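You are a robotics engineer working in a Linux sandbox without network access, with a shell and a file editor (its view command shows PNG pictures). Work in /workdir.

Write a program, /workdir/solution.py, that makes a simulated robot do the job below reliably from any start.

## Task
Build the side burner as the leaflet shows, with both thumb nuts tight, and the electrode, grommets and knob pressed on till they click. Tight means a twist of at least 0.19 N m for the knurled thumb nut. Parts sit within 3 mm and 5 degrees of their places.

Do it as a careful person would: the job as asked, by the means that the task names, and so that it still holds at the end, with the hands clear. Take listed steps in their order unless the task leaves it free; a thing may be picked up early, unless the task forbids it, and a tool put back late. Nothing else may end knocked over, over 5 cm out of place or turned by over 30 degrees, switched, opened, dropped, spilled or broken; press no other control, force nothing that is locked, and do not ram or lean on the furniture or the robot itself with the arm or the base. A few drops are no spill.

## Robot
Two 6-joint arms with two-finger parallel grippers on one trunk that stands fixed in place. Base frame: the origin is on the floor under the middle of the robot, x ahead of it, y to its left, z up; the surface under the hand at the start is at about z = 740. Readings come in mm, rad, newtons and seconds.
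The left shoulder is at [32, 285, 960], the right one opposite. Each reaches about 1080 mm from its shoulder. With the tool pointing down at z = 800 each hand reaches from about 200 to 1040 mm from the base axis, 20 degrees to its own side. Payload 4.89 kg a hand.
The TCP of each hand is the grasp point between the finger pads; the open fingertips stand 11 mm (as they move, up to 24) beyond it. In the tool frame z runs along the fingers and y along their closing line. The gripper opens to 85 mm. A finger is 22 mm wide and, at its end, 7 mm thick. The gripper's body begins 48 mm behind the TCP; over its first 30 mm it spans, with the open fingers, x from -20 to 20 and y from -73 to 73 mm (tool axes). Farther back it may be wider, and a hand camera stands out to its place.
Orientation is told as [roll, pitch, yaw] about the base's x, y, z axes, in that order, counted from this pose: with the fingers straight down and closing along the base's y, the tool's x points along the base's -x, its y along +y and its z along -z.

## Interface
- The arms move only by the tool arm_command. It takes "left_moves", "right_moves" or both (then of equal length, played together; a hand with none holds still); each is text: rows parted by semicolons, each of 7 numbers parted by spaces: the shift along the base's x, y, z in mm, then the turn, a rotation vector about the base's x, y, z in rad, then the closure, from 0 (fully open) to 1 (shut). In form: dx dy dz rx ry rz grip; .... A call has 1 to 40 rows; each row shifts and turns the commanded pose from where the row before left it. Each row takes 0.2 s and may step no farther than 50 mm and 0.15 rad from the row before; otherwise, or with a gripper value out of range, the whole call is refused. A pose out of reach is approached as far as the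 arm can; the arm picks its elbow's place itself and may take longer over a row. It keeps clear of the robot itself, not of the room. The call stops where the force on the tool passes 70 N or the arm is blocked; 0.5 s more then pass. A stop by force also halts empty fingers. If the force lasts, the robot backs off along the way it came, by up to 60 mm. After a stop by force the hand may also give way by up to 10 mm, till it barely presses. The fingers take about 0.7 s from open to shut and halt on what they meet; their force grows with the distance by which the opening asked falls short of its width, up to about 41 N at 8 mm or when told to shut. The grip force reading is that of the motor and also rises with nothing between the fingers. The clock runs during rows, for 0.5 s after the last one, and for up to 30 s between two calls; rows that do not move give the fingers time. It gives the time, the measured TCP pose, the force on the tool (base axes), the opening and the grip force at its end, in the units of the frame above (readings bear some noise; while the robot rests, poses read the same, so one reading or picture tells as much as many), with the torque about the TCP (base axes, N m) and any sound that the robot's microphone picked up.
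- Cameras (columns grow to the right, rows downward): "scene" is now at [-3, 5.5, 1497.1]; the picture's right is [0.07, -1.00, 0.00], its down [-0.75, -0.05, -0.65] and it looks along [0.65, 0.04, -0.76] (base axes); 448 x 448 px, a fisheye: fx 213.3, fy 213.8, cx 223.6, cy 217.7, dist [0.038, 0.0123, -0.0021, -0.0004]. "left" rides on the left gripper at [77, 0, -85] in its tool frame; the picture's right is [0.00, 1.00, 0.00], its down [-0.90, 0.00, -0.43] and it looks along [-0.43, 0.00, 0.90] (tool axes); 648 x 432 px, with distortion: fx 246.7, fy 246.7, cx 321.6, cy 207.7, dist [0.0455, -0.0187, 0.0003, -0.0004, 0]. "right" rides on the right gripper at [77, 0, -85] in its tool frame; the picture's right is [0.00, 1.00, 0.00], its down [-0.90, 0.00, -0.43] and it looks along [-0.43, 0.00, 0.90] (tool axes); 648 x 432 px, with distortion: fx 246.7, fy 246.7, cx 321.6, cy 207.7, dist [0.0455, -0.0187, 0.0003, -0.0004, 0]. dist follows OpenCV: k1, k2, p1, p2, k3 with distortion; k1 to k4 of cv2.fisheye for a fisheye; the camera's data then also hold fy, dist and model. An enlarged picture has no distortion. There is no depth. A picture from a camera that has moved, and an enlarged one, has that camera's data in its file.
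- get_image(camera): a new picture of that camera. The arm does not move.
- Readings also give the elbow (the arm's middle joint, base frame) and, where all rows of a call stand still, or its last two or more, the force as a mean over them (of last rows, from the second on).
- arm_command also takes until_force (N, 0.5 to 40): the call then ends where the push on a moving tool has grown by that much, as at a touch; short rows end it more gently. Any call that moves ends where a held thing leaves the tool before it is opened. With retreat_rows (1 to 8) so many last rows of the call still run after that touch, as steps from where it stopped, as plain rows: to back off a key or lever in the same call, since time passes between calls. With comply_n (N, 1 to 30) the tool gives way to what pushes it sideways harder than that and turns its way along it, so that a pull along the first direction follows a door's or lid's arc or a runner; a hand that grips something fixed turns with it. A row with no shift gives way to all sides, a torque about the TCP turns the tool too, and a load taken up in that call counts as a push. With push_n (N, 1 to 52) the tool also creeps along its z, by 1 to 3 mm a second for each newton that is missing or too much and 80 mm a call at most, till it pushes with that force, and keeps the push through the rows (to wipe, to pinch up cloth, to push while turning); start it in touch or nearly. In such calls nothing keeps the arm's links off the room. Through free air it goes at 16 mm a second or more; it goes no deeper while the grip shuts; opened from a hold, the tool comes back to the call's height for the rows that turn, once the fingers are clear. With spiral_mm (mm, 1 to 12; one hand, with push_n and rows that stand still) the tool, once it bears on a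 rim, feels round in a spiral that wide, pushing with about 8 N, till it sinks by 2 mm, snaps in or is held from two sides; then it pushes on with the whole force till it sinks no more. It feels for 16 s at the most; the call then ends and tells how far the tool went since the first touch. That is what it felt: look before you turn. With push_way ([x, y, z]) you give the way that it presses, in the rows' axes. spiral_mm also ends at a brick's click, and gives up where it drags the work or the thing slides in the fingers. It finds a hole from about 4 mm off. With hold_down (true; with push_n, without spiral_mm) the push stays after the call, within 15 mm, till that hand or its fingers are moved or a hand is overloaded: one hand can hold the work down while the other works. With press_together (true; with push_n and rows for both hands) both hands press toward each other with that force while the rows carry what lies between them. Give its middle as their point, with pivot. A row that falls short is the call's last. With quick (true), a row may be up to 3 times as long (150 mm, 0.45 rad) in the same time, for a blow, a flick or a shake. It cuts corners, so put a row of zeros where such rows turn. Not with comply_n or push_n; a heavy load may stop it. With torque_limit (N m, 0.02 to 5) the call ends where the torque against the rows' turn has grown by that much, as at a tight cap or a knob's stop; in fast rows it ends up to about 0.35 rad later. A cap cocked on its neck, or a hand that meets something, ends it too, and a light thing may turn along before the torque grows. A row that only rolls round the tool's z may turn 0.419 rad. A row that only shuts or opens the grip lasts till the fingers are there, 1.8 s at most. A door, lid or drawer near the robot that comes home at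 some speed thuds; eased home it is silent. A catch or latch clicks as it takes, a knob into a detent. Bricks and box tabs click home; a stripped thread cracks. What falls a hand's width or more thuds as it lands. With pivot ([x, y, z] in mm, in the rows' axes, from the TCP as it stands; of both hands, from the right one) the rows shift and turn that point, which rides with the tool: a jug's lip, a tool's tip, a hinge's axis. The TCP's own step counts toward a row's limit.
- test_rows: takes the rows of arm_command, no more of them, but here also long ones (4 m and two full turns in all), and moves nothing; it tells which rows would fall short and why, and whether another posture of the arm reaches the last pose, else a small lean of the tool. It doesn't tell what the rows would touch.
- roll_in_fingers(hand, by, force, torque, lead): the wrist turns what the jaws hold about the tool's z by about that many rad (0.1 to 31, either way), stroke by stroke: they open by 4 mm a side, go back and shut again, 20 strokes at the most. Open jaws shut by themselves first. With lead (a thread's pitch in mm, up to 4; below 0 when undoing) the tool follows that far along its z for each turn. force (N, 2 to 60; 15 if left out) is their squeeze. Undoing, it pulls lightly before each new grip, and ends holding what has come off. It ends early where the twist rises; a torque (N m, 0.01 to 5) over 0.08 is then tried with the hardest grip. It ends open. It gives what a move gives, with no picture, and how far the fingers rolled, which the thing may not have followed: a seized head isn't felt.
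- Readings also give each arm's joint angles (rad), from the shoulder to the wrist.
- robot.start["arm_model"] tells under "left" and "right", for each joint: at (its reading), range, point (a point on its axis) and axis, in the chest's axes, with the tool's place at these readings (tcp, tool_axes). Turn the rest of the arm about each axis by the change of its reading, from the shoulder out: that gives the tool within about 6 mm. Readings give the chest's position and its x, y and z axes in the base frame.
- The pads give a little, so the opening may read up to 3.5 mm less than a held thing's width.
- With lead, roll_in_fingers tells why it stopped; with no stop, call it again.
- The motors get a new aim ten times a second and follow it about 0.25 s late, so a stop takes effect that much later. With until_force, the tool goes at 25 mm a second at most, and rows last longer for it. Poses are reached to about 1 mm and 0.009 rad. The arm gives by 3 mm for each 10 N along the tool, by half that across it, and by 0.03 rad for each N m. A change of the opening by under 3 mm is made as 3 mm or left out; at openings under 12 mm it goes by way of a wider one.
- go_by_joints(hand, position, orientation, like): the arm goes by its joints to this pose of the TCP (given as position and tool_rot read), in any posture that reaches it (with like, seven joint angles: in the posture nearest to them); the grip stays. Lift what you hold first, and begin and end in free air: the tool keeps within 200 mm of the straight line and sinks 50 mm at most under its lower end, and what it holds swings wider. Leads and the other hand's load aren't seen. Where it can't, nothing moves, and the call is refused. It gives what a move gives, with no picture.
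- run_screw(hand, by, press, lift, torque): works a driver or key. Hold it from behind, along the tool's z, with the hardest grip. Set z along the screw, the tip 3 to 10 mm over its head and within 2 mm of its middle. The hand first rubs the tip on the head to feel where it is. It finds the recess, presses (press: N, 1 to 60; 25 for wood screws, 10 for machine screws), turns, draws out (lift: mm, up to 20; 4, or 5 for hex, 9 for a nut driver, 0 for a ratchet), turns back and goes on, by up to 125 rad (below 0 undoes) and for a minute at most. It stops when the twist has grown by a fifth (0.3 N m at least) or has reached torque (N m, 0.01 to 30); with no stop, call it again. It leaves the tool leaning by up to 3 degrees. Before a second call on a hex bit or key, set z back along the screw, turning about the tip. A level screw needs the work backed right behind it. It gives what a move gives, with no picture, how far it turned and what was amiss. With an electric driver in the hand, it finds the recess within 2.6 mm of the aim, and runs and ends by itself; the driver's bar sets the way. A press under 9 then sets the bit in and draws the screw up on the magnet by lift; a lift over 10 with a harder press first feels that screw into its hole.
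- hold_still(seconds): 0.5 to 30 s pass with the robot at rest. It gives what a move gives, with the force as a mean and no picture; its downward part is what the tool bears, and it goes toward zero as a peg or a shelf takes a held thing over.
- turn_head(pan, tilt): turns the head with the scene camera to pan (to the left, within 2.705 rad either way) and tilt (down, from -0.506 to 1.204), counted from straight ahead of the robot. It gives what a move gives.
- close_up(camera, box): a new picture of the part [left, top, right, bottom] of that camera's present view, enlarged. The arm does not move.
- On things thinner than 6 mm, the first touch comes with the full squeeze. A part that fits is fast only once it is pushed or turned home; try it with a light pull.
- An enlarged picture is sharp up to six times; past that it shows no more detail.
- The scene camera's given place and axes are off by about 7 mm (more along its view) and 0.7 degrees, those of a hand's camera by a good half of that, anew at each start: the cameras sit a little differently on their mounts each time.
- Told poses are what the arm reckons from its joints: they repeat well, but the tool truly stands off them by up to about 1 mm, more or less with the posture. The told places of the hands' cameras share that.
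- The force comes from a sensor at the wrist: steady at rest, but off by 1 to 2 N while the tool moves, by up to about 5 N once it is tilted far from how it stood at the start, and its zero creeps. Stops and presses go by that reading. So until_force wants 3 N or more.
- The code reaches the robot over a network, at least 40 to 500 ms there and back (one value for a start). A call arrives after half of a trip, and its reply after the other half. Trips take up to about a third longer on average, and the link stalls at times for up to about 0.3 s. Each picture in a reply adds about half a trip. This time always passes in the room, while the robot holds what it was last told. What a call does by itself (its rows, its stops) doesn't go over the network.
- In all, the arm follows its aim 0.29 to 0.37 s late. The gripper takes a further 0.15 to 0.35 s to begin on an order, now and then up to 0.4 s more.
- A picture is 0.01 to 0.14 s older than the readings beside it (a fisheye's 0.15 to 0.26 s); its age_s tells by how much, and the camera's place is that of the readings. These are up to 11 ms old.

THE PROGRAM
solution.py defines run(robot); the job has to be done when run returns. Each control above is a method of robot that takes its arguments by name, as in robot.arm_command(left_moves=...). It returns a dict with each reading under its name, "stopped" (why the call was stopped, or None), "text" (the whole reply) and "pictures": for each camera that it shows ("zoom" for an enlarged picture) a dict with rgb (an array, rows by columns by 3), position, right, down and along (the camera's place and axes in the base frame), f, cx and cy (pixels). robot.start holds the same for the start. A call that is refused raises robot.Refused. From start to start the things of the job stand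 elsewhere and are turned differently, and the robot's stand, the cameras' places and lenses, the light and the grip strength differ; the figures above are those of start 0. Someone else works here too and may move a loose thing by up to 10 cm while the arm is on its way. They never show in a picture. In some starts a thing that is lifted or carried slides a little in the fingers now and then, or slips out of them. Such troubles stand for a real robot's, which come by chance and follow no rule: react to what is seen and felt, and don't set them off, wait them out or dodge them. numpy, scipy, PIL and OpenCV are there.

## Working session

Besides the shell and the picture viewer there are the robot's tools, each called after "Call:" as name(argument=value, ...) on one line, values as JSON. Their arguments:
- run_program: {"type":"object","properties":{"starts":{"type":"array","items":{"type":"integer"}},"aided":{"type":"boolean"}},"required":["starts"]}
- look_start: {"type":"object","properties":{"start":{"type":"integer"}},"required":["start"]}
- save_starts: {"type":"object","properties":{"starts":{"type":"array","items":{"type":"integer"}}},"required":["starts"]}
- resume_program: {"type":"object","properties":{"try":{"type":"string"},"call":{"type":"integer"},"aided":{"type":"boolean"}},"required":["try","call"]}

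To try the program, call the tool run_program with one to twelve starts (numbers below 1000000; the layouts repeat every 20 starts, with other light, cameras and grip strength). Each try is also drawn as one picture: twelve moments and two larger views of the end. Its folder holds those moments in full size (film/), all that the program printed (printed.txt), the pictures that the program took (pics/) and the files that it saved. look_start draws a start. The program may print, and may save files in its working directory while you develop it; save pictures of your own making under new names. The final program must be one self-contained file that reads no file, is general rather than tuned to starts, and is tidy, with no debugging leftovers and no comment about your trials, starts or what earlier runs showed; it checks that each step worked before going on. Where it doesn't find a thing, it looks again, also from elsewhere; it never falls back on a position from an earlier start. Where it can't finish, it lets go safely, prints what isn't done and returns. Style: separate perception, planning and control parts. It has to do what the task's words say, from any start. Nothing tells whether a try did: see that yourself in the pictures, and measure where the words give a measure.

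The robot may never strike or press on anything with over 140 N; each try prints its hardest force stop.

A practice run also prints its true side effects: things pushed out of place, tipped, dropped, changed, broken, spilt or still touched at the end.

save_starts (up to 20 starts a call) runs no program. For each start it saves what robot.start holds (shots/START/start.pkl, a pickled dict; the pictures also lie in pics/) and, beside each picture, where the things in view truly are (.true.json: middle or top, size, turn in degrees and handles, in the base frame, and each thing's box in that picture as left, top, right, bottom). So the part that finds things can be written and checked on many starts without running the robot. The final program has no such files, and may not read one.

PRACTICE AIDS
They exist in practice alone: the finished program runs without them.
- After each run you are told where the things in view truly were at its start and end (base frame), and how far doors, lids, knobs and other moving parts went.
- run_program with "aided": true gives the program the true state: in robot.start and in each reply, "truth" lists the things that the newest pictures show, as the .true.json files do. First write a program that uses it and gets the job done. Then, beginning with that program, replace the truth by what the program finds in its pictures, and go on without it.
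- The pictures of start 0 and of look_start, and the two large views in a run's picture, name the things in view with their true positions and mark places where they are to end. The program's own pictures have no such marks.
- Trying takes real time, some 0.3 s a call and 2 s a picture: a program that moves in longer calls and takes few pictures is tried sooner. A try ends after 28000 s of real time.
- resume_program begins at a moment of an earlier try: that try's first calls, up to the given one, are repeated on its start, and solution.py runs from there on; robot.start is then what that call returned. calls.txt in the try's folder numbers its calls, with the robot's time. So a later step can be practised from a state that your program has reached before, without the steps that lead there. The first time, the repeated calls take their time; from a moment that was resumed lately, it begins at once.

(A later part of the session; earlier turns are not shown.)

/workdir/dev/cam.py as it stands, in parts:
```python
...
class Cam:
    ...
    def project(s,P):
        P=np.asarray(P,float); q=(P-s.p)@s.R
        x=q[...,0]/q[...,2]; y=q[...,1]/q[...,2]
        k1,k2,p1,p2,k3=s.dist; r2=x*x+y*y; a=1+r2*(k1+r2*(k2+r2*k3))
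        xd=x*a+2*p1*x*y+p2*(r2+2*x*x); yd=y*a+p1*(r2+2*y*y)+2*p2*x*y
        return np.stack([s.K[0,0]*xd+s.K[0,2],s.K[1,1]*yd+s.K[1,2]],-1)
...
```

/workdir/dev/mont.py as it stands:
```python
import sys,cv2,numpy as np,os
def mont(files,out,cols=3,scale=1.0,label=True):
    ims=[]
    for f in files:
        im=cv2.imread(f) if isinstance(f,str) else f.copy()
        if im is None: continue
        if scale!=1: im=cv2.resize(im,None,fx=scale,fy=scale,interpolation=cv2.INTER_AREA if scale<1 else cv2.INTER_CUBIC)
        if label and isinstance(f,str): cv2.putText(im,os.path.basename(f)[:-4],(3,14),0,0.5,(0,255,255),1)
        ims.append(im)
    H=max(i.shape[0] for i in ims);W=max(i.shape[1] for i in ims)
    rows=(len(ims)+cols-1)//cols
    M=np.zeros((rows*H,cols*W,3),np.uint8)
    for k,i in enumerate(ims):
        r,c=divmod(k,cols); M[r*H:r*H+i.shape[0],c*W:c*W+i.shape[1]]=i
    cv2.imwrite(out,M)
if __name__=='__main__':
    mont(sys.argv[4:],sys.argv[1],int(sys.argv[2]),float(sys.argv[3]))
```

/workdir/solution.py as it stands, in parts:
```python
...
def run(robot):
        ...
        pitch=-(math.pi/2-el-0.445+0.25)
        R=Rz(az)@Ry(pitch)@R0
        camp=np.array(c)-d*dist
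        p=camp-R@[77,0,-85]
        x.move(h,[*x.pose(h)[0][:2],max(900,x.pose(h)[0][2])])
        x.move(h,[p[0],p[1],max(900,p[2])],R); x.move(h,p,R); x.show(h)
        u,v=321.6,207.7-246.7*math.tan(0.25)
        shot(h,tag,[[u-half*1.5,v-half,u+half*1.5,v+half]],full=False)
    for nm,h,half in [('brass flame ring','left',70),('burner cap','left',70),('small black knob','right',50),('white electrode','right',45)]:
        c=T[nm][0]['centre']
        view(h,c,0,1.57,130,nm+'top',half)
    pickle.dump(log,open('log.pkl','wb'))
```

View /workdir/pics/m.png

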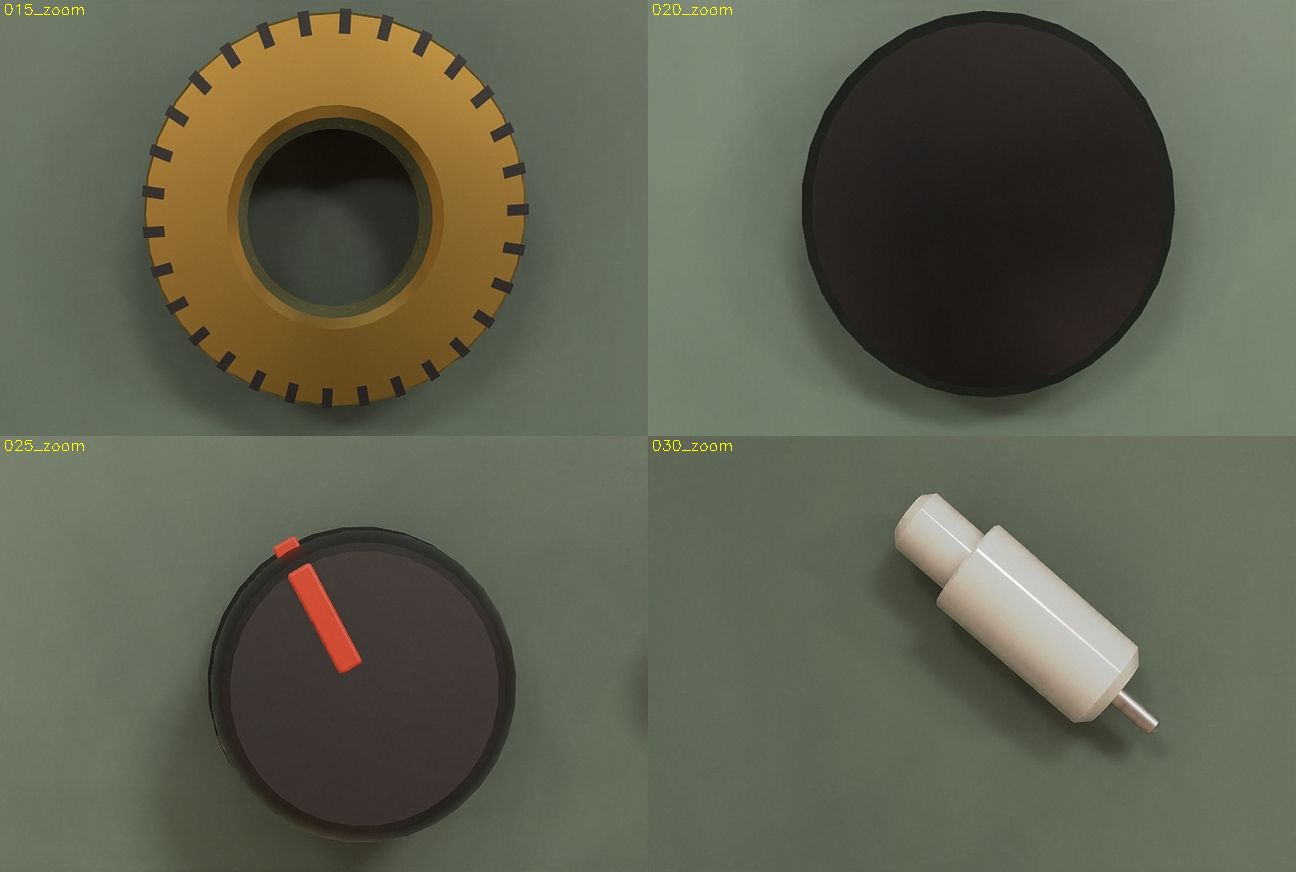

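```bash
cd /workdir/dev && cat > xlib.py <<'EOF'
import numpy as np, cv2, math, json, pickle
from scipy.spatial.transform import Rotation as Rot
R0 = np.diag([-1., 1., -1.])
def rpy2R(r): return Rot.from_euler('xyz', r).as_matrix() @ R0
def Rz(a): return Rot.from_rotvec([0,0,a]).as_matrix()
def Ry(a): return Rot.from_rotvec([0,a,0]).as_matrix()
def Rx(a): return Rot.from_rotvec([a,0,0]).as_matrix()
class X:
    def __init__(s, robot):
        s.r = robot; s.st = dict(robot.start); s.grip={'left':0,'right':0}; s.log=[]
        s.cmd={h:s.pose(h) for h in s.grip}
        for h in s.grip: s.grip[h]=max(0,1-s.st[h+'_gripper_width']/85) if s.st[h+'_grasp_force']<5 else 1
    def up(s, r):
        s.st.update({k:v for k,v in r.items() if k not in('pictures',)}); return r
    def pose(s,h): return np.array(s.st[h+'_position'],float), rpy2R(s.st[h+'_tool_rot'])
    def sync(s,h): s.cmd[h]=s.pose(h)
    def move(s,h,p=None,R=None,w=None,step=40,astep=0.14,**kw):
        p0,Rc=s.cmd[h]
        if R is None: R=Rc
        if p is None: p=p0
        if w is not None: s.grip[h]=min(1,max(0,1-w/85))
        d=np.array(p,float)-p0; wv=Rot.from_matrix(R@Rc.T).as_rotvec()
        n=max(1,int(math.ceil(max(np.linalg.norm(d)/step,np.linalg.norm(wv)/astep))))
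        row=' '.join(f'{x:.5f}' for x in [*(d/n),*(wv/n),s.grip[h]])
        s.cmd[h]=(np.array(p,float),R)
        while n>0:
            k=min(n,40); n-=k
            r=s.up(s.r.arm_command(**{h+'_moves':';'.join([row]*k)},**kw))
            if r['stopped']: print('STOPPED',r['stopped']); s.sync(h); break
        return r
    def rel(s,h,d,**kw): return s.move(h,s.cmd[h][0]+np.array(d,float),**kw)
    def still(s,h,n,**kw):
        r=s.up(s.r.arm_command(**{h+'_moves':';'.join([f'0 0 0 0 0 0 {s.grip[h]:.4f}']*n)},**kw)); return r
    def zoom(s,c,box,tag=''):
        p=s.up(s.r.close_up(camera=c,box=[int(b) for b in box]))
        p=p['pictures']['zoom']; s.log.append((tag,c,dict(s.st,text=''),p)); return p
    def img(s,c,tag=''):
        p=s.up(s.r.get_image(camera=c))['pictures'][c]; s.log.append((tag,c,dict(s.st,text=''),p)); return p
    def zoomat(s,c,P,half,tag=''):
        p,R=s.cmd[c]; q=R.T@(np.array(P)-p)-[77,0,-84.5]
        x,y,z=q[1],-.902*q[0]-.431*q[2],-.431*q[0]+.902*q[2]
        u,v=321.6+246.7*x/z,207.7+246.7*y/z; hh=max(36,246.7*half/z)
        return s.zoom(c,[max(0,u-1.5*hh),max(0,v-hh),min(648,u+1.5*hh),min(432,v+hh)],tag)
    def save(s): pickle.dump(s.log,open('log.pkl','wb'))
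    def T(s,name): return [t for t in s.st['truth'] if t['name'].endswith(name)]
    def show(s,h,tag=''):
        extra=[l for l in s.st['text'].split('\n') if not l.startswith(('left_','right_','chest','head','time_s','left joints','right joints'))]
        print(tag,h,s.st['time_s'],s.st[h+'_position'],s.st[h+'_tool_rot'],'F',s.st[h+'_ft_force'],'T',s.st[h+'_torque'],'w',s.st[h+'_gripper_width'],s.st[h+'_grasp_force'],extra)
EOF
cat > e4.py <<'EOF'
def run(robot):
    x=X(robot)
    T={n:x.T(n) for n in ['ring','cap','base','support','grommet','nut','knob','electrode','guard']}
    x.move('right',[450,-100,800],R0)
    for w in [85,70,55,40,25,15,8,0]:
        x.move('right',[450,-100,770],R0,w=w); x.still('right',3)
        x.move('right',[450,-100,745],step=1,until_force=3); x.show('right',f'touch{w}')
    x.move('right',[450,-100,900],R0,w=85)
    def look(hold,view,tag,half,dz=-15):
        sg=1 if hold=='left' else -1
        c=np.array([560,sg*40,960.])
        x.move(hold,[*x.cmd[hold][0][:2],960])
        x.move(hold,c,Rz(sg*1.57)@R0)
        x.zoomat(hold,c+[0,0,-10],half+10,tag+'_own')
        x.zoomat(view,c+[0,0,dz],half,tag+'_side')
        x.move(hold,c,R0)
        x.zoomat(view,c+[0,0,dz],half,tag+'_side2')
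        x.move(hold,c+[0,0,70],Rz(sg*1.57)@R0)
        x.zoomat(view,c+[0,0,70+dz],half,tag+'_under')
    def pick(h,c,z,w,yaw=0,wg=0):
        x.move(h,[c[0],c[1],900],Rz(yaw)@R0,w=w); x.move(h,[c[0],c[1],z],step=25); x.move(h,w=wg); x.show(h,'grip')
    def put(h,c,z,w,yaw=0):
        x.move(h,[c[0],c[1],900],Rz(yaw)@R0); x.move(h,[c[0],c[1],z+.5],step=25); x.move(h,w=w); x.move(h,[c[0],c[1],900])
    x.move('right',[570,-110,945],Rx(1.57)@R0,w=85)
    for n,z,w,yaw,half in [('ring',765,80,0,35),('cap',764,80,0,35),('base',768,80,math.radians(-25+90-90),80),('nut',767,45,0,22)]:
        c=T[n][0]['centre']
        if n=='base': yaw=math.radians(-115+180)
        pick('left',c,z,w,yaw); look('left','right',n,half); put('left',c,z,w,yaw)
    x.move('left',[560,250,945],R0)
    x.move('right',[570,-200,945],R0)
    x.move('left',[570,110,945],Rx(-1.57)@R0,w=85)
    for n,i,z,w,yaw,half in [('grommet',2,771,40,0,20),('knob',0,770,60,1.57,28)]:
        c=T[n][i]['centre']
        pick('right',c,z,w,yaw); look('right','left',n,half); put('right',c,z,w,yaw)
    x.save()
EOF
cat xlib.py e4.py > ../solution.py
```

```text
(no output)
```

Call:
run_program(starts=[0], aided=true)

```text
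start 0: the program ran to its end; ended at 247 s after 120 calls; force stops 0; side effects: none; picture: runs/008_start0/film.png
truly, at the start (base frame, mm): side burner pan middle [729.0, 100.0, 773.0], turned 91.0 degrees; burner base middle [671.0, 352.0, 751.0], turned -115.0 degrees; brass flame ring middle [464.0, 248.0, 749.0], turned 9.0 degrees; burner cap middle [509.0, 440.0, 747.0], turned -65.0 degrees; pan support middle [800.0, 562.0, 767.0], turned 111.0 degrees; wind guard middle [815.0, -229.0, 767.0], turned -151.0 degrees; wind guard middle [916.0, -402.0, 767.0], turned -30.0 degrees; red grommet middle [541.0, -43.0, 749.0], turned -69.0 degrees; red grommet middle [830.0, -130.0, 749.0], turned -153.0 degrees; red grommet middle [448.0, -247.0, 749.0], turned 149.0 degrees; red grommet middle [560.0, -283.0, 749.0], turned 176.0 degrees; white electrode middle [781.0, -122.0, 746.0], turned -129.0 degrees; small black knob middle [553.0, -98.0, 753.0], turned 29.0 degrees; knurled thumb nut middle [554.0, 152.0, 747.0], turned -54.0 degrees; knurled thumb nut middle [744.0, -374.0, 747.0], turned -167.0 degrees; small parts board middle [659.0, -211.0, 753.0], turned -90.0 degrees
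truly, at the end (base frame, mm): side burner pan middle [729.0, 100.0, 773.0], turned 91.0 degrees; burner base middle [671.0, 351.0, 751.0], turned -115.0 degrees; brass flame ring middle [464.0, 248.0, 749.0], turned 10.0 degrees; burner cap middle [508.0, 440.0, 747.0], turned -65.0 degrees; pan support middle [800.0, 562.0, 767.0], turned 111.0 degrees; wind guard middle [815.0, -229.0, 767.0], turned -151.0 degrees; wind guard middle [916.0, -402.0, 767.0], turned -30.0 degrees; red grommet middle [541.0, -43.0, 749.0], turned -69.0 degrees; red grommet middle [830.0, -130.0, 749.0], turned -153.0 degrees; red grommet middle [448.0, -248.0, 749.0], turned 148.0 degrees; red grommet middle [560.0, -283.0, 749.0], turned 176.0 degrees; white electrode middle [781.0, -122.0, 746.0], turned -129.0 degrees; small black knob middle [555.0, -98.0, 753.0], turned 29.0 degrees; knurled thumb nut middle [554.0, 152.0, 747.0], turned -54.0 degrees; knurled thumb nut middle [744.0, -374.0, 747.0], turned -167.0 degrees; small parts board middle [659.0, -211.0, 753.0], turned -90.0 degrees
 along as the tool got"]
STOPPED stopped in row 8 (right hand): the force on the tool changed by as much as was asked; the commanded pose now lies on the row's line, as far along as the tool got
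touch25 right 35.6 [450.5, -99.9, 764.0] [0.0, 0.002, -0.003] F [0.2, -0.6, 0.7] T [0.08, 0.03, 0.01] w 25.2 0.2 ["stopped in row 8 (right hand): the force on the tool changed by as much as was asked; the commanded pose now lies on the row's line, as far along as the tool got"]
STOPPED stopped in row 8 (right hand): the force on the tool changed by as much as was asked; the commanded pose now lies on the row's line, as far along as the tool got
touch15 right 41.2 [449.7, -99.9, 764.1] [0.0, 0.002, -0.003] F [0.3, -0.3, 1.2] T [0.05, 0.02, 0.01] w 15.1 0.0 ["stopped in row 8 (right hand): the force on the tool changed by as much as was asked; the commanded pose now lies on the row's line, as far along as the tool got"]
STOPPED stopped in row 8 (right hand): the force on the tool changed by as much as was asked; the commanded pose now lies on the row's line, as far along as the tool got
touch8 right 46.9 [450.4, -99.9, 764.3] [0.0, -0.009, 0.005] F [0.8, -0.5, 0.8] T [0.07, 0.09, 0.01] w 8.8 0.0 ["stopped in row 8 (right hand): the force on the tool changed by as much as was asked; the commanded pose now lies on the row's line, as far along as the tool got"]
STOPPED stopped in row 9 (right hand): the force on the tool changed by as much as was asked; the commanded pose now lies on the row's line, as far along as the tool got
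touch0 right 52.7 [449.6, -99.7, 763.9] [0.0, 0.0, -0.004] F [0.4, -1.1, 0.8] T [0.17, 0.06, 0.0] w 0.0 33.4 ["stopped in row 9 (right hand): the force on the tool changed by as much as was asked; the commanded pose now lies on the row's line, as far along as the tool got"]
grip left 64.6 [464.2, 248.1, 765.2] [-0.002, 0.0, 0.0] F [-0.3, -0.2, 0.5] T [0.03, -0.03, 0.0] w 57.1 40.3 []
grip left 93.6 [509.2, 440.4, 764.2] [-0.002, 0.002, 0.004] F [0.1, -0.3, 0.2] T [0.05, 0.02, 0.0] w 58.0 40.6 []
grip left 123.2 [671.1, 351.9, 768.5] [0.0, -0.004, 1.135] F [0.4, -0.6, -0.1] T [0.08, 0.05, 0.0] w 54.0 40.6 []
grip left 151.8 [553.5, 152.3, 766.8] [0.002, 0.003, 0.004] F [0.2, -0.2, 0.1] T [0.03, 0.03, 0.0] w 24.8 40.8 []
grip right 189.3 [448.0, -247.1, 771.8] [0.0, 0.005, 0.005] F [0.4, -1.0, 0.6] T [0.15, 0.04, 0.02] w 11.5 41.0 []
grip right 219.7 [553.9, -98.2, 770.6] [0.004, 0.002, 1.571] F [0.5, -0.5, 0.0] T [0.07, 0.07, 0.01] w 38.4 40.3 []
```

```bash
cd /workdir/runs/008_start0; cut -c1-260 printed.txt; python3 /workdir/dev/mont.py /workdir/pics/m.png 4 0.75 pics/*zoom.png
```

```text
STOPPED stopped in row 21 (right hand): the force on the tool changed by as much as was asked; the commanded pose now lies on the row's line, as far along as the tool got
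touch85 right 10.0 [450.1, -99.8, 750.8] [0.0, 0.0, -0.004] F [0.6, -1.4, 1.0] T [0.2, 0.07, 0.01] w 85.3 0.3 ["stopped in row 21 (right hand): the force on the tool changed by as much as was asked; the commanded pose now lies on the row's line, as far along a
STOPPED stopped in row 16 (right hand): the force on the tool changed by as much as was asked; the commanded pose now lies on the row's line, as far along as the tool got
touch70 right 17.3 [450.2, -99.7, 756.3] [0.0, 0.0, 0.005] F [0.1, -1.5, 1.7] T [0.25, 0.01, 0.02] w 70.3 0.0 ["stopped in row 16 (right hand): the force on the tool changed by as much as was asked; the commanded pose now lies on the row's line, as far along a
STOPPED stopped in row 12 (right hand): the force on the tool changed by as much as was asked; the commanded pose now lies on the row's line, as far along as the tool got
touch55 right 23.8 [450.3, -100.8, 759.9] [0.0, 0.0, -0.003] F [0.6, -1.0, 1.1] T [0.15, 0.06, 0.0] w 55.2 0.1 ["stopped in row 12 (right hand): the force on the tool changed by as much as was asked; the commanded pose now lies on the row's line, as far along 
STOPPED stopped in row 10 (right hand): the force on the tool changed by as much as was asked; the commanded pose now lies on the row's line, as far along as the tool got
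touch40 right 29.8 [449.2, -100.1, 762.5] [0.0, 0.001, 0.005] F [0.5, -0.8, 0.6] T [0.11, 0.07, 0.01] w 40.3 0.1 ["stopped in row 10 (right hand): the force on the tool changed by as much as was asked; the commanded pose now lies on the row's line, as far alon
STOPPED stopped in row 8 (right hand): the force on the tool changed by as much as was asked; the commanded pose now lies on the row's line, as far along as the tool got
touch25 right 35.6 [450.5, -99.9, 764.0] [0.0, 0.002, -0.003] F [0.2, -0.6, 0.7] T [0.08, 0.03, 0.01] w 25.2 0.2 ["stopped in row 8 (right hand): the force on the tool changed by as much as was asked; the commanded pose now lies on the row's line, as far along
STOPPED stopped in row 8 (right hand): the force on the tool changed by as much as was asked; the commanded pose now lies on the row's line, as far along as the tool got
touch15 right 41.2 [449.7, -99.9, 764.1] [0.0, 0.002, -0.003] F [0.3, -0.3, 1.2] T [0.05, 0.02, 0.01] w 15.1 0.0 ["stopped in row 8 (right hand): the force on the tool changed by as much as was asked; the commanded pose now lies on the row's line, as far along
STOPPED stopped in row 8 (right hand): the force on the tool changed by as much as was asked; the commanded pose now lies on the row's line, as far along as the tool got
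touch8 right 46.9 [450.4, -99.9, 764.3] [0.0, -0.009, 0.005] F [0.8, -0.5, 0.8] T [0.07, 0.09, 0.01] w 8.8 0.0 ["stopped in row 8 (right hand): the force on the tool changed by as much as was asked; the commanded pose now lies on the row's line, as far along a
STOPPED stopped in row 9 (right hand): the force on the tool changed by as much as was asked; the commanded pose now lies on the row's line, as far along as the tool got
touch0 right 52.7 [449.6, -99.7, 763.9] [0.0, 0.0, -0.004] F [0.4, -1.1, 0.8] T [0.17, 0.06, 0.0] w 0.0 33.4 ["stopped in row 9 (right hand): the force on the tool changed by as much as was asked; the commanded pose now lies on the row's line, as far along as 
grip left 64.6 [464.2, 248.1, 765.2] [-0.002, 0.0, 0.0] F [-0.3, -0.2, 0.5] T [0.03, -0.03, 0.0] w 57.1 40.3 []
grip left 93.6 [509.2, 440.4, 764.2] [-0.002, 0.002, 0.004] F [0.1, -0.3, 0.2] T [0.05, 0.02, 0.0] w 58.0 40.6 []
grip left 123.2 [671.1, 351.9, 768.5] [0.0, -0.004, 1.135] F [0.4, -0.6, -0.1] T [0.08, 0.05, 0.0] w 54.0 40.6 []
grip left 151.8 [553.5, 152.3, 766.8] [0.002, 0.003, 0.004] F [0.2, -0.2, 0.1] T [0.03, 0.03, 0.0] w 24.8 40.8 []
grip right 189.3 [448.0, -247.1, 771.8] [0.0, 0.005, 0.005] F [0.4, -1.0, 0.6] T [0.15, 0.04, 0.02] w 11.5 41.0 []
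grip right 219.7 [553.9, -98.2, 770.6] [0.004, 0.002, 1.571] F [0.5, -0.5, 0.0] T [0.07, 0.07, 0.01] w 38.4 40.3 []
```

View /workdir/pics/m.png

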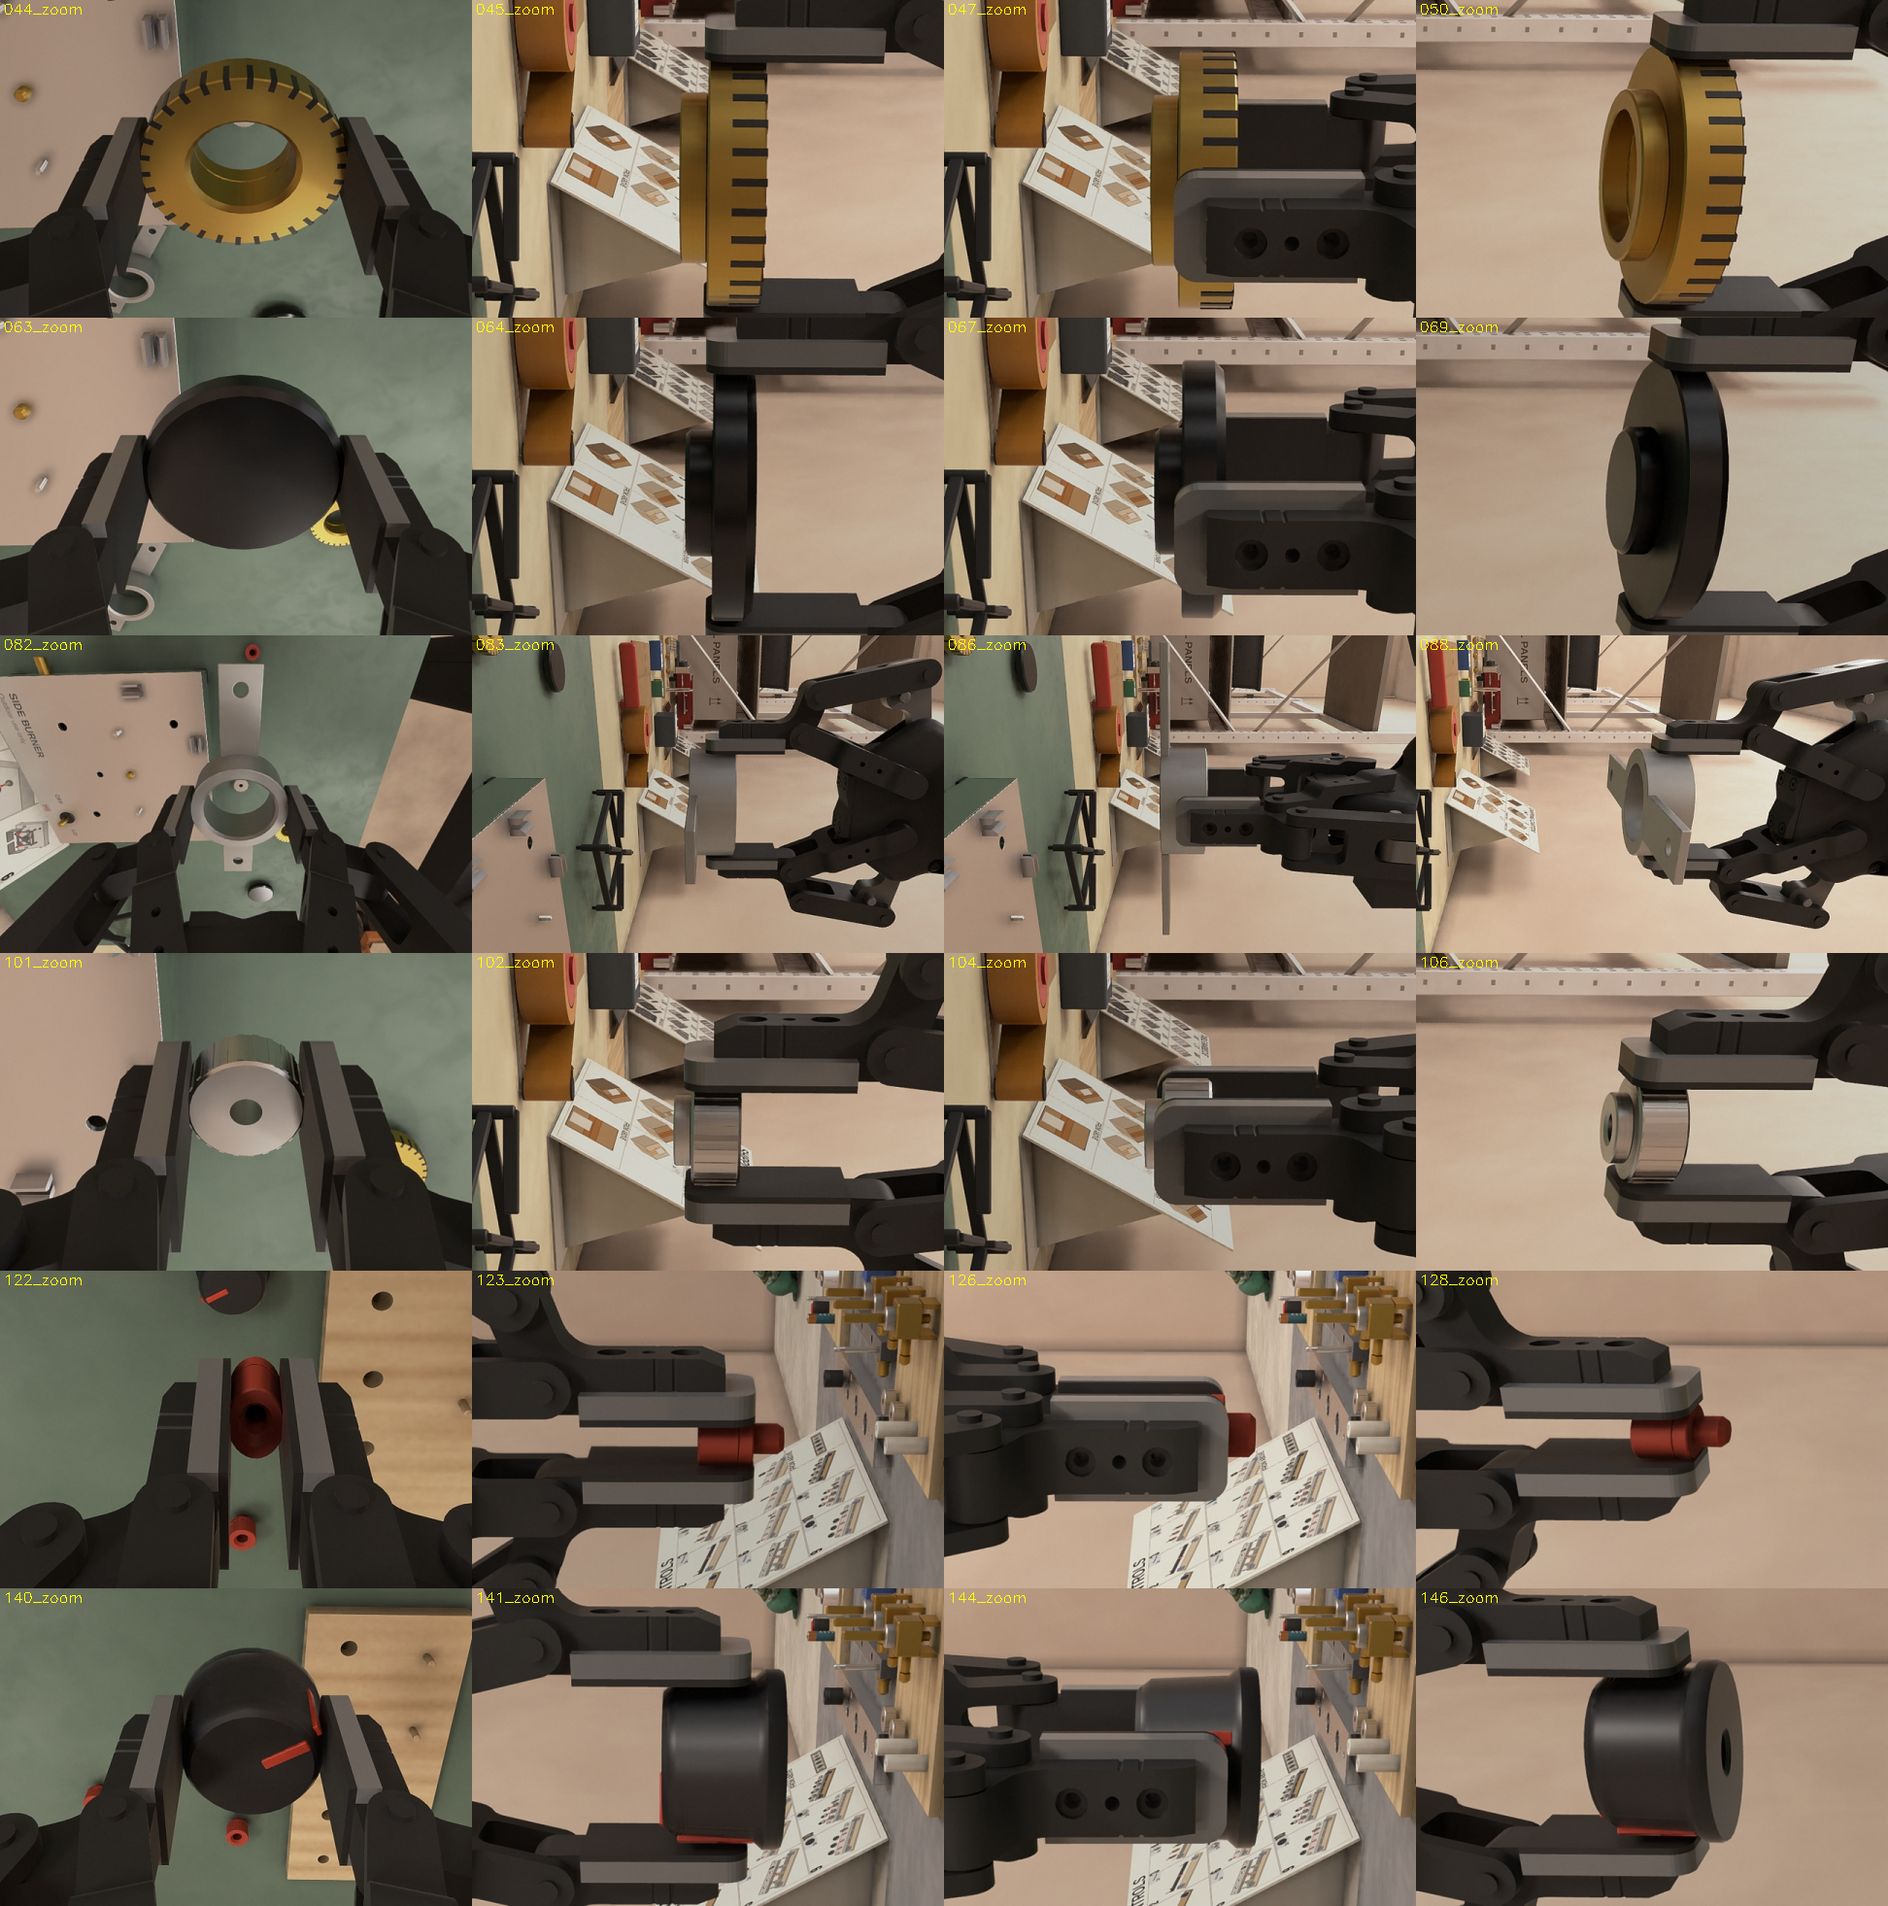

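```bash
cd /workdir/dev; cat > rect.py <<'EOF'
import pickle,numpy as np,cv2
from cam import *
from xlib import rpy2R
from mont import mont
def rect(cam,c,ex,ey,half,res,grid=5):
    n=int(2*half/res); g=(np.arange(n)-(n-1)/2)*res
    a,b=np.meshgrid(g,-g)
    P=np.array(c)+a[...,None]*ex+b[...,None]*ey
    uv=cam.project(P).astype(np.float32)
    im=cv2.remap(cam.rgb,uv[...,0],uv[...,1],cv2.INTER_CUBIC)[...,::-1].copy()
    im=(255*(im/255.)**0.7).astype(np.uint8)
    ov=im.copy()
    for t in np.arange(-(half//grid)*grid,half+.1,grid):
        k=int(round(t/res+(n-1)/2))
        cv2.line(ov,(k,0),(k,n),(255,255,0),1); cv2.line(ov,(0,k),(n,k),(255,255,0),1)
        cv2.putText(im,f'{t:g}',(k+1,n-4),0,0.35,(0,255,255),1); cv2.putText(im,f'{-t:g}',(1,k-2),0,0.35,(0,255,255),1)
    return cv2.addWeighted(im,.78,ov,.22,0)
if __name__=='__main__':
    log=pickle.load(open('../runs/008_start0/log.pkl','rb'))
    out=[]
    for tag,c,st,p in log:
        if tag in('ring_side','cap_side','nut_side','grommet_side','grommet_side2','knob_side'):
            hold='left' if c=='right' else 'right'
            cam=Cam(p); P=np.array(st[hold+'_position'])+[0,0,-18]
            d=P-cam.p; d[2]=0; d/=np.linalg.norm(d)
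            half={'ring':32,'cap':32,'nut':16,'grommet':16,'knob':24}[tag.split('_')[0]]
            out.append(rect(cam,P,np.cross(d,[0,0,1]),np.array([0,0,1.]),half,half/320,grid=2 if half<20 else 4))
    mont(out,'../pics/m.png',3)
EOF
python3 rect.py
```

```text
(no output)
```

View /workdir/pics/m.png

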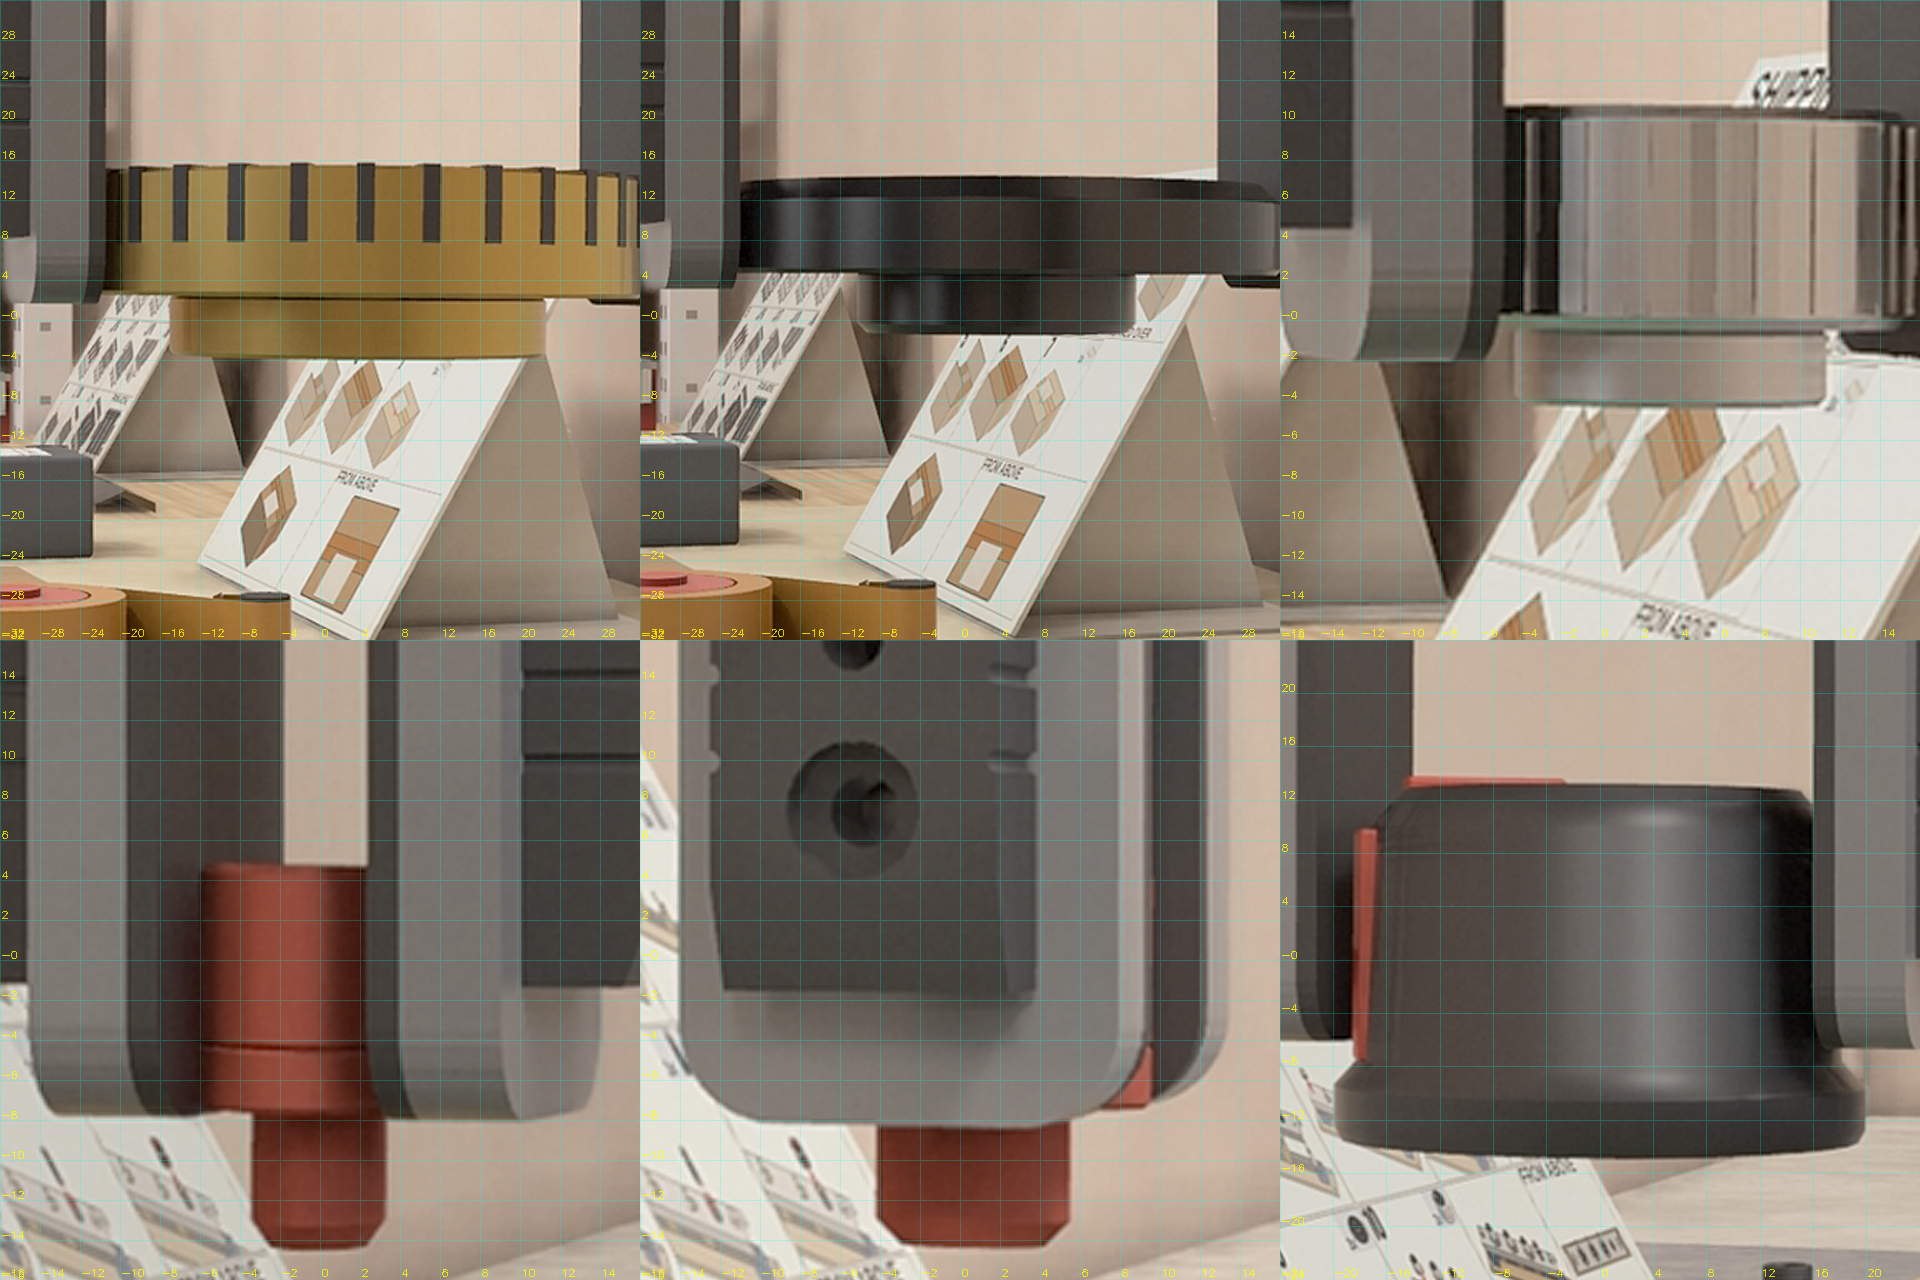

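```bash
cd /workdir/dev && cat > e5.py <<'EOF'
def run(robot):
    x=X(robot)
    T={n:x.T(n) for n in ['ring','cap','base','support','grommet','nut','knob','electrode','guard']}
    O=np.array([708.2,107.8,790]); Rp=Rz(math.radians(91.1))
    def pan(u,v,z=0): return O+Rp@[u,v,z]
    def camat(h,cp,R):
        p=np.array(cp)-R@[77,0,-84.5]
        x.move(h,[*x.cmd[h][0][:2],max(920,x.cmd[h][0][2])]); x.move(h,[p[0],p[1],max(920,p[2])],R); x.move(h,p,R); x.show(h)
    h='left'
    camat(h,pan(0,0,190),R0); x.img(h,'top')
    x.zoomat(h,pan(62,0,8),10,'stud'); x.zoomat(h,pan(0,0,5),10,'jet')
    camat(h,pan(75,-100,140),R0); x.zoomat(h,pan(75,-115,10),16,'stem_top')
    camat(h,pan(112,35,140),R0); x.zoomat(h,pan(112,35,8),18,'clipR_top')
    camat(h,pan(45,95,140),R0); x.zoomat(h,pan(45,95,8),18,'clipB_top')
    camat(h,pan(112,230,40),Ry(-0.9)@R0); x.zoomat(h,pan(112,35,8),18,'clipR_side');x.zoomat(h,pan(45,95,8),18,'clipB_side'); x.zoomat(h,pan(62,0,8),12,'stud_side'); x.zoomat(h,pan(75,-115,10),16,'stem_side');x.img(h,'side')
    c=np.array(T['support'][0]['centre'])
    camat(h,c+[0,0,200],Ry(0.3)@R0); x.zoomat(h,c,110,'support_top')
    a=math.radians(21); d=np.array([math.cos(a),math.sin(a),0])
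    camat(h,c-d*230+[0,0,40],Rz(a)@Ry(-0.9)@R0); x.zoomat(h,c,70,'support_side'); x.zoomat(h,c-d*70+Rz(a)@[0,70,0],32,'support_leg')
    h='right'
    c=np.array(T['guard'][0]['centre'])
    camat(h,c+[0,0,200],Ry(0.3)@R0); x.zoomat(h,c,75,'guard_top'); x.img(h,'guard')
    camat(h,c+[-120,0,180],R0); x.zoomat(h,c,75,'guard_obl'); x.img(h,'guard')
    camat(h,[659,-211,960],Ry(0.3)@R0); x.zoomat(h,[659,-211,755],100,'board')
    camat(h,[440,-211,800],Ry(-0.9)@R0); x.zoomat(h,[659,-120,755],40,'board_side'); x.zoomat(h,c,75,'guard_side')
    x.save()
EOF
cat xlib.py e5.py > ../solution.py
```

```text
(no output)
```

Call:
run_program(starts=[0], aided=true)

```text
start 0: the program ran to its end; ended at 64 s after 54 calls; force stops 0; side effects: none; picture: runs/009_start0/film.png
truly, at the start (base frame, mm): side burner pan middle [729.0, 100.0, 773.0], turned 91.0 degrees; burner base middle [671.0, 352.0, 751.0], turned -115.0 degrees; brass flame ring middle [464.0, 248.0, 749.0], turned 9.0 degrees; burner cap middle [509.0, 440.0, 747.0], turned -65.0 degrees; pan support middle [800.0, 562.0, 767.0], turned 111.0 degrees; wind guard middle [815.0, -229.0, 767.0], turned -151.0 degrees; wind guard middle [916.0, -402.0, 767.0], turned -30.0 degrees; red grommet middle [541.0, -43.0, 749.0], turned -69.0 degrees; red grommet middle [830.0, -130.0, 749.0], turned -153.0 degrees; red grommet middle [448.0, -247.0, 749.0], turned 149.0 degrees; red grommet middle [560.0, -283.0, 749.0], turned 176.0 degrees; white electrode middle [781.0, -122.0, 746.0], turned -129.0 degrees; small black knob middle [553.0, -98.0, 753.0], turned 29.0 degrees; knurled thumb nut middle [554.0, 152.0, 747.0], turned -54.0 degrees; knurled thumb nut middle [744.0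, -374.0, 747.0], turned -167.0 degrees; small parts board middle [659.0, -211.0, 753.0], turned -90.0 degrees
truly, at the end (base frame, mm): side burner pan middle [729.0, 100.0, 773.0], turned 91.0 degrees; burner base middle [671.0, 352.0, 751.0], turned -115.0 degrees; brass flame ring middle [464.0, 248.0, 749.0], turned 9.0 degrees; burner cap middle [509.0, 440.0, 747.0], turned -65.0 degrees; pan support middle [800.0, 562.0, 767.0], turned 111.0 degrees; wind guard middle [815.0, -229.0, 767.0], turned -151.0 degrees; wind guard middle [916.0, -402.0, 767.0], turned -30.0 degrees; red grommet middle [541.0, -43.0, 749.0], turned -69.0 degrees; red grommet middle [830.0, -130.0, 749.0], turned -153.0 degrees; red grommet middle [560.0, -283.0, 749.0], turned 176.0 degrees; white electrode middle [781.0, -122.0, 746.0], turned -129.0 degrees; small black knob middle [553.0, -98.0, 753.0], turned 29.0 degrees; knurled thumb nut middle [554.0, 152.0, 747.0], turned -54.0 degrees; knurled thumb nut middle [744.0, -374.0, 747.0], turned -167.0 degrees; small parts board middle [659.0, -211.0, 753.0], turned -90.0 degrees; red tape gun middle [623.0, 940.0, 769.0], turned 10.0 degrees
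 left 4.6 [785.9, 108.0, 896.1] [0.0, 0.0, 0.0] F [0.2, -0.2, 0.1] T [0.04, 0.03, -0.01] w 85.3 0.0 []
 left 10.2 [883.6, 184.7, 846.2] [0.0, 0.0, 0.0] F [-0.3, -0.4, 0.0] T [0.04, -0.03, -0.01] w 85.3 0.2 []
 left 15.1 [748.0, 218.9, 846.6] [0.0, 0.0, 0.0] F [0.7, 0.4, 0.7] T [-0.06, 0.1, 0.0] w 85.3 0.1 []
 left 19.7 [689.5, 150.8, 846.6] [0.0, 0.0, 0.0] F [-0.3, 0.3, 0.4] T [-0.04, -0.05, -0.02] w 85.3 0.0 []
 left 25.4 [589.5, 215.6, 838.4] [-0.003, -0.904, 0.007] F [-4.0, 0.5, -4.5] T [-0.06, -0.85, -0.07] w 85.3 0.2 []
 left 33.6 [848.0, 562.0, 864.3] [0.002, 0.3, -0.002] F [0.4, -0.1, 1.8] T [0.03, -0.01, 0.01] w 85.3 0.0 []
 left 39.8 [692.0, 520.9, 815.4] [-0.007, -0.901, 0.372] F [-3.6, 0.6, -4.9] T [0.14, -0.82, -0.22] w 85.3 0.0 []
 right 46.3 [862.7, -229.4, 863.9] [0.0, 0.304, -0.002] F [0.8, -1.1, -0.7] T [0.16, 0.12, -0.06] w 85.3 0.1 []
 right 51.8 [771.9, -229.5, 862.5] [0.002, 0.001, -0.001] F [0.4, -0.8, 0.8] T [0.11, 0.06, 0.01] w 85.3 0.1 []
 right 56.8 [707.2, -211.5, 856.8] [0.0, 0.3, 0.0] F [0.6, -1.5, -0.3] T [0.2, 0.09, -0.06] w 85.3 0.0 []
 right 62.9 [553.0, -211.0, 808.2] [0.002, -0.899, 0.002] F [1.2, 0.4, 3.2] T [-0.01, 0.46, -0.03] w 85.3 0.0 []
```

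```bash
cd /workdir/runs/009_start0; python3 /workdir/dev/mont.py /workdir/pics/m.png 4 0.75 pics/*zoom.png
```

```text
(no output)
```

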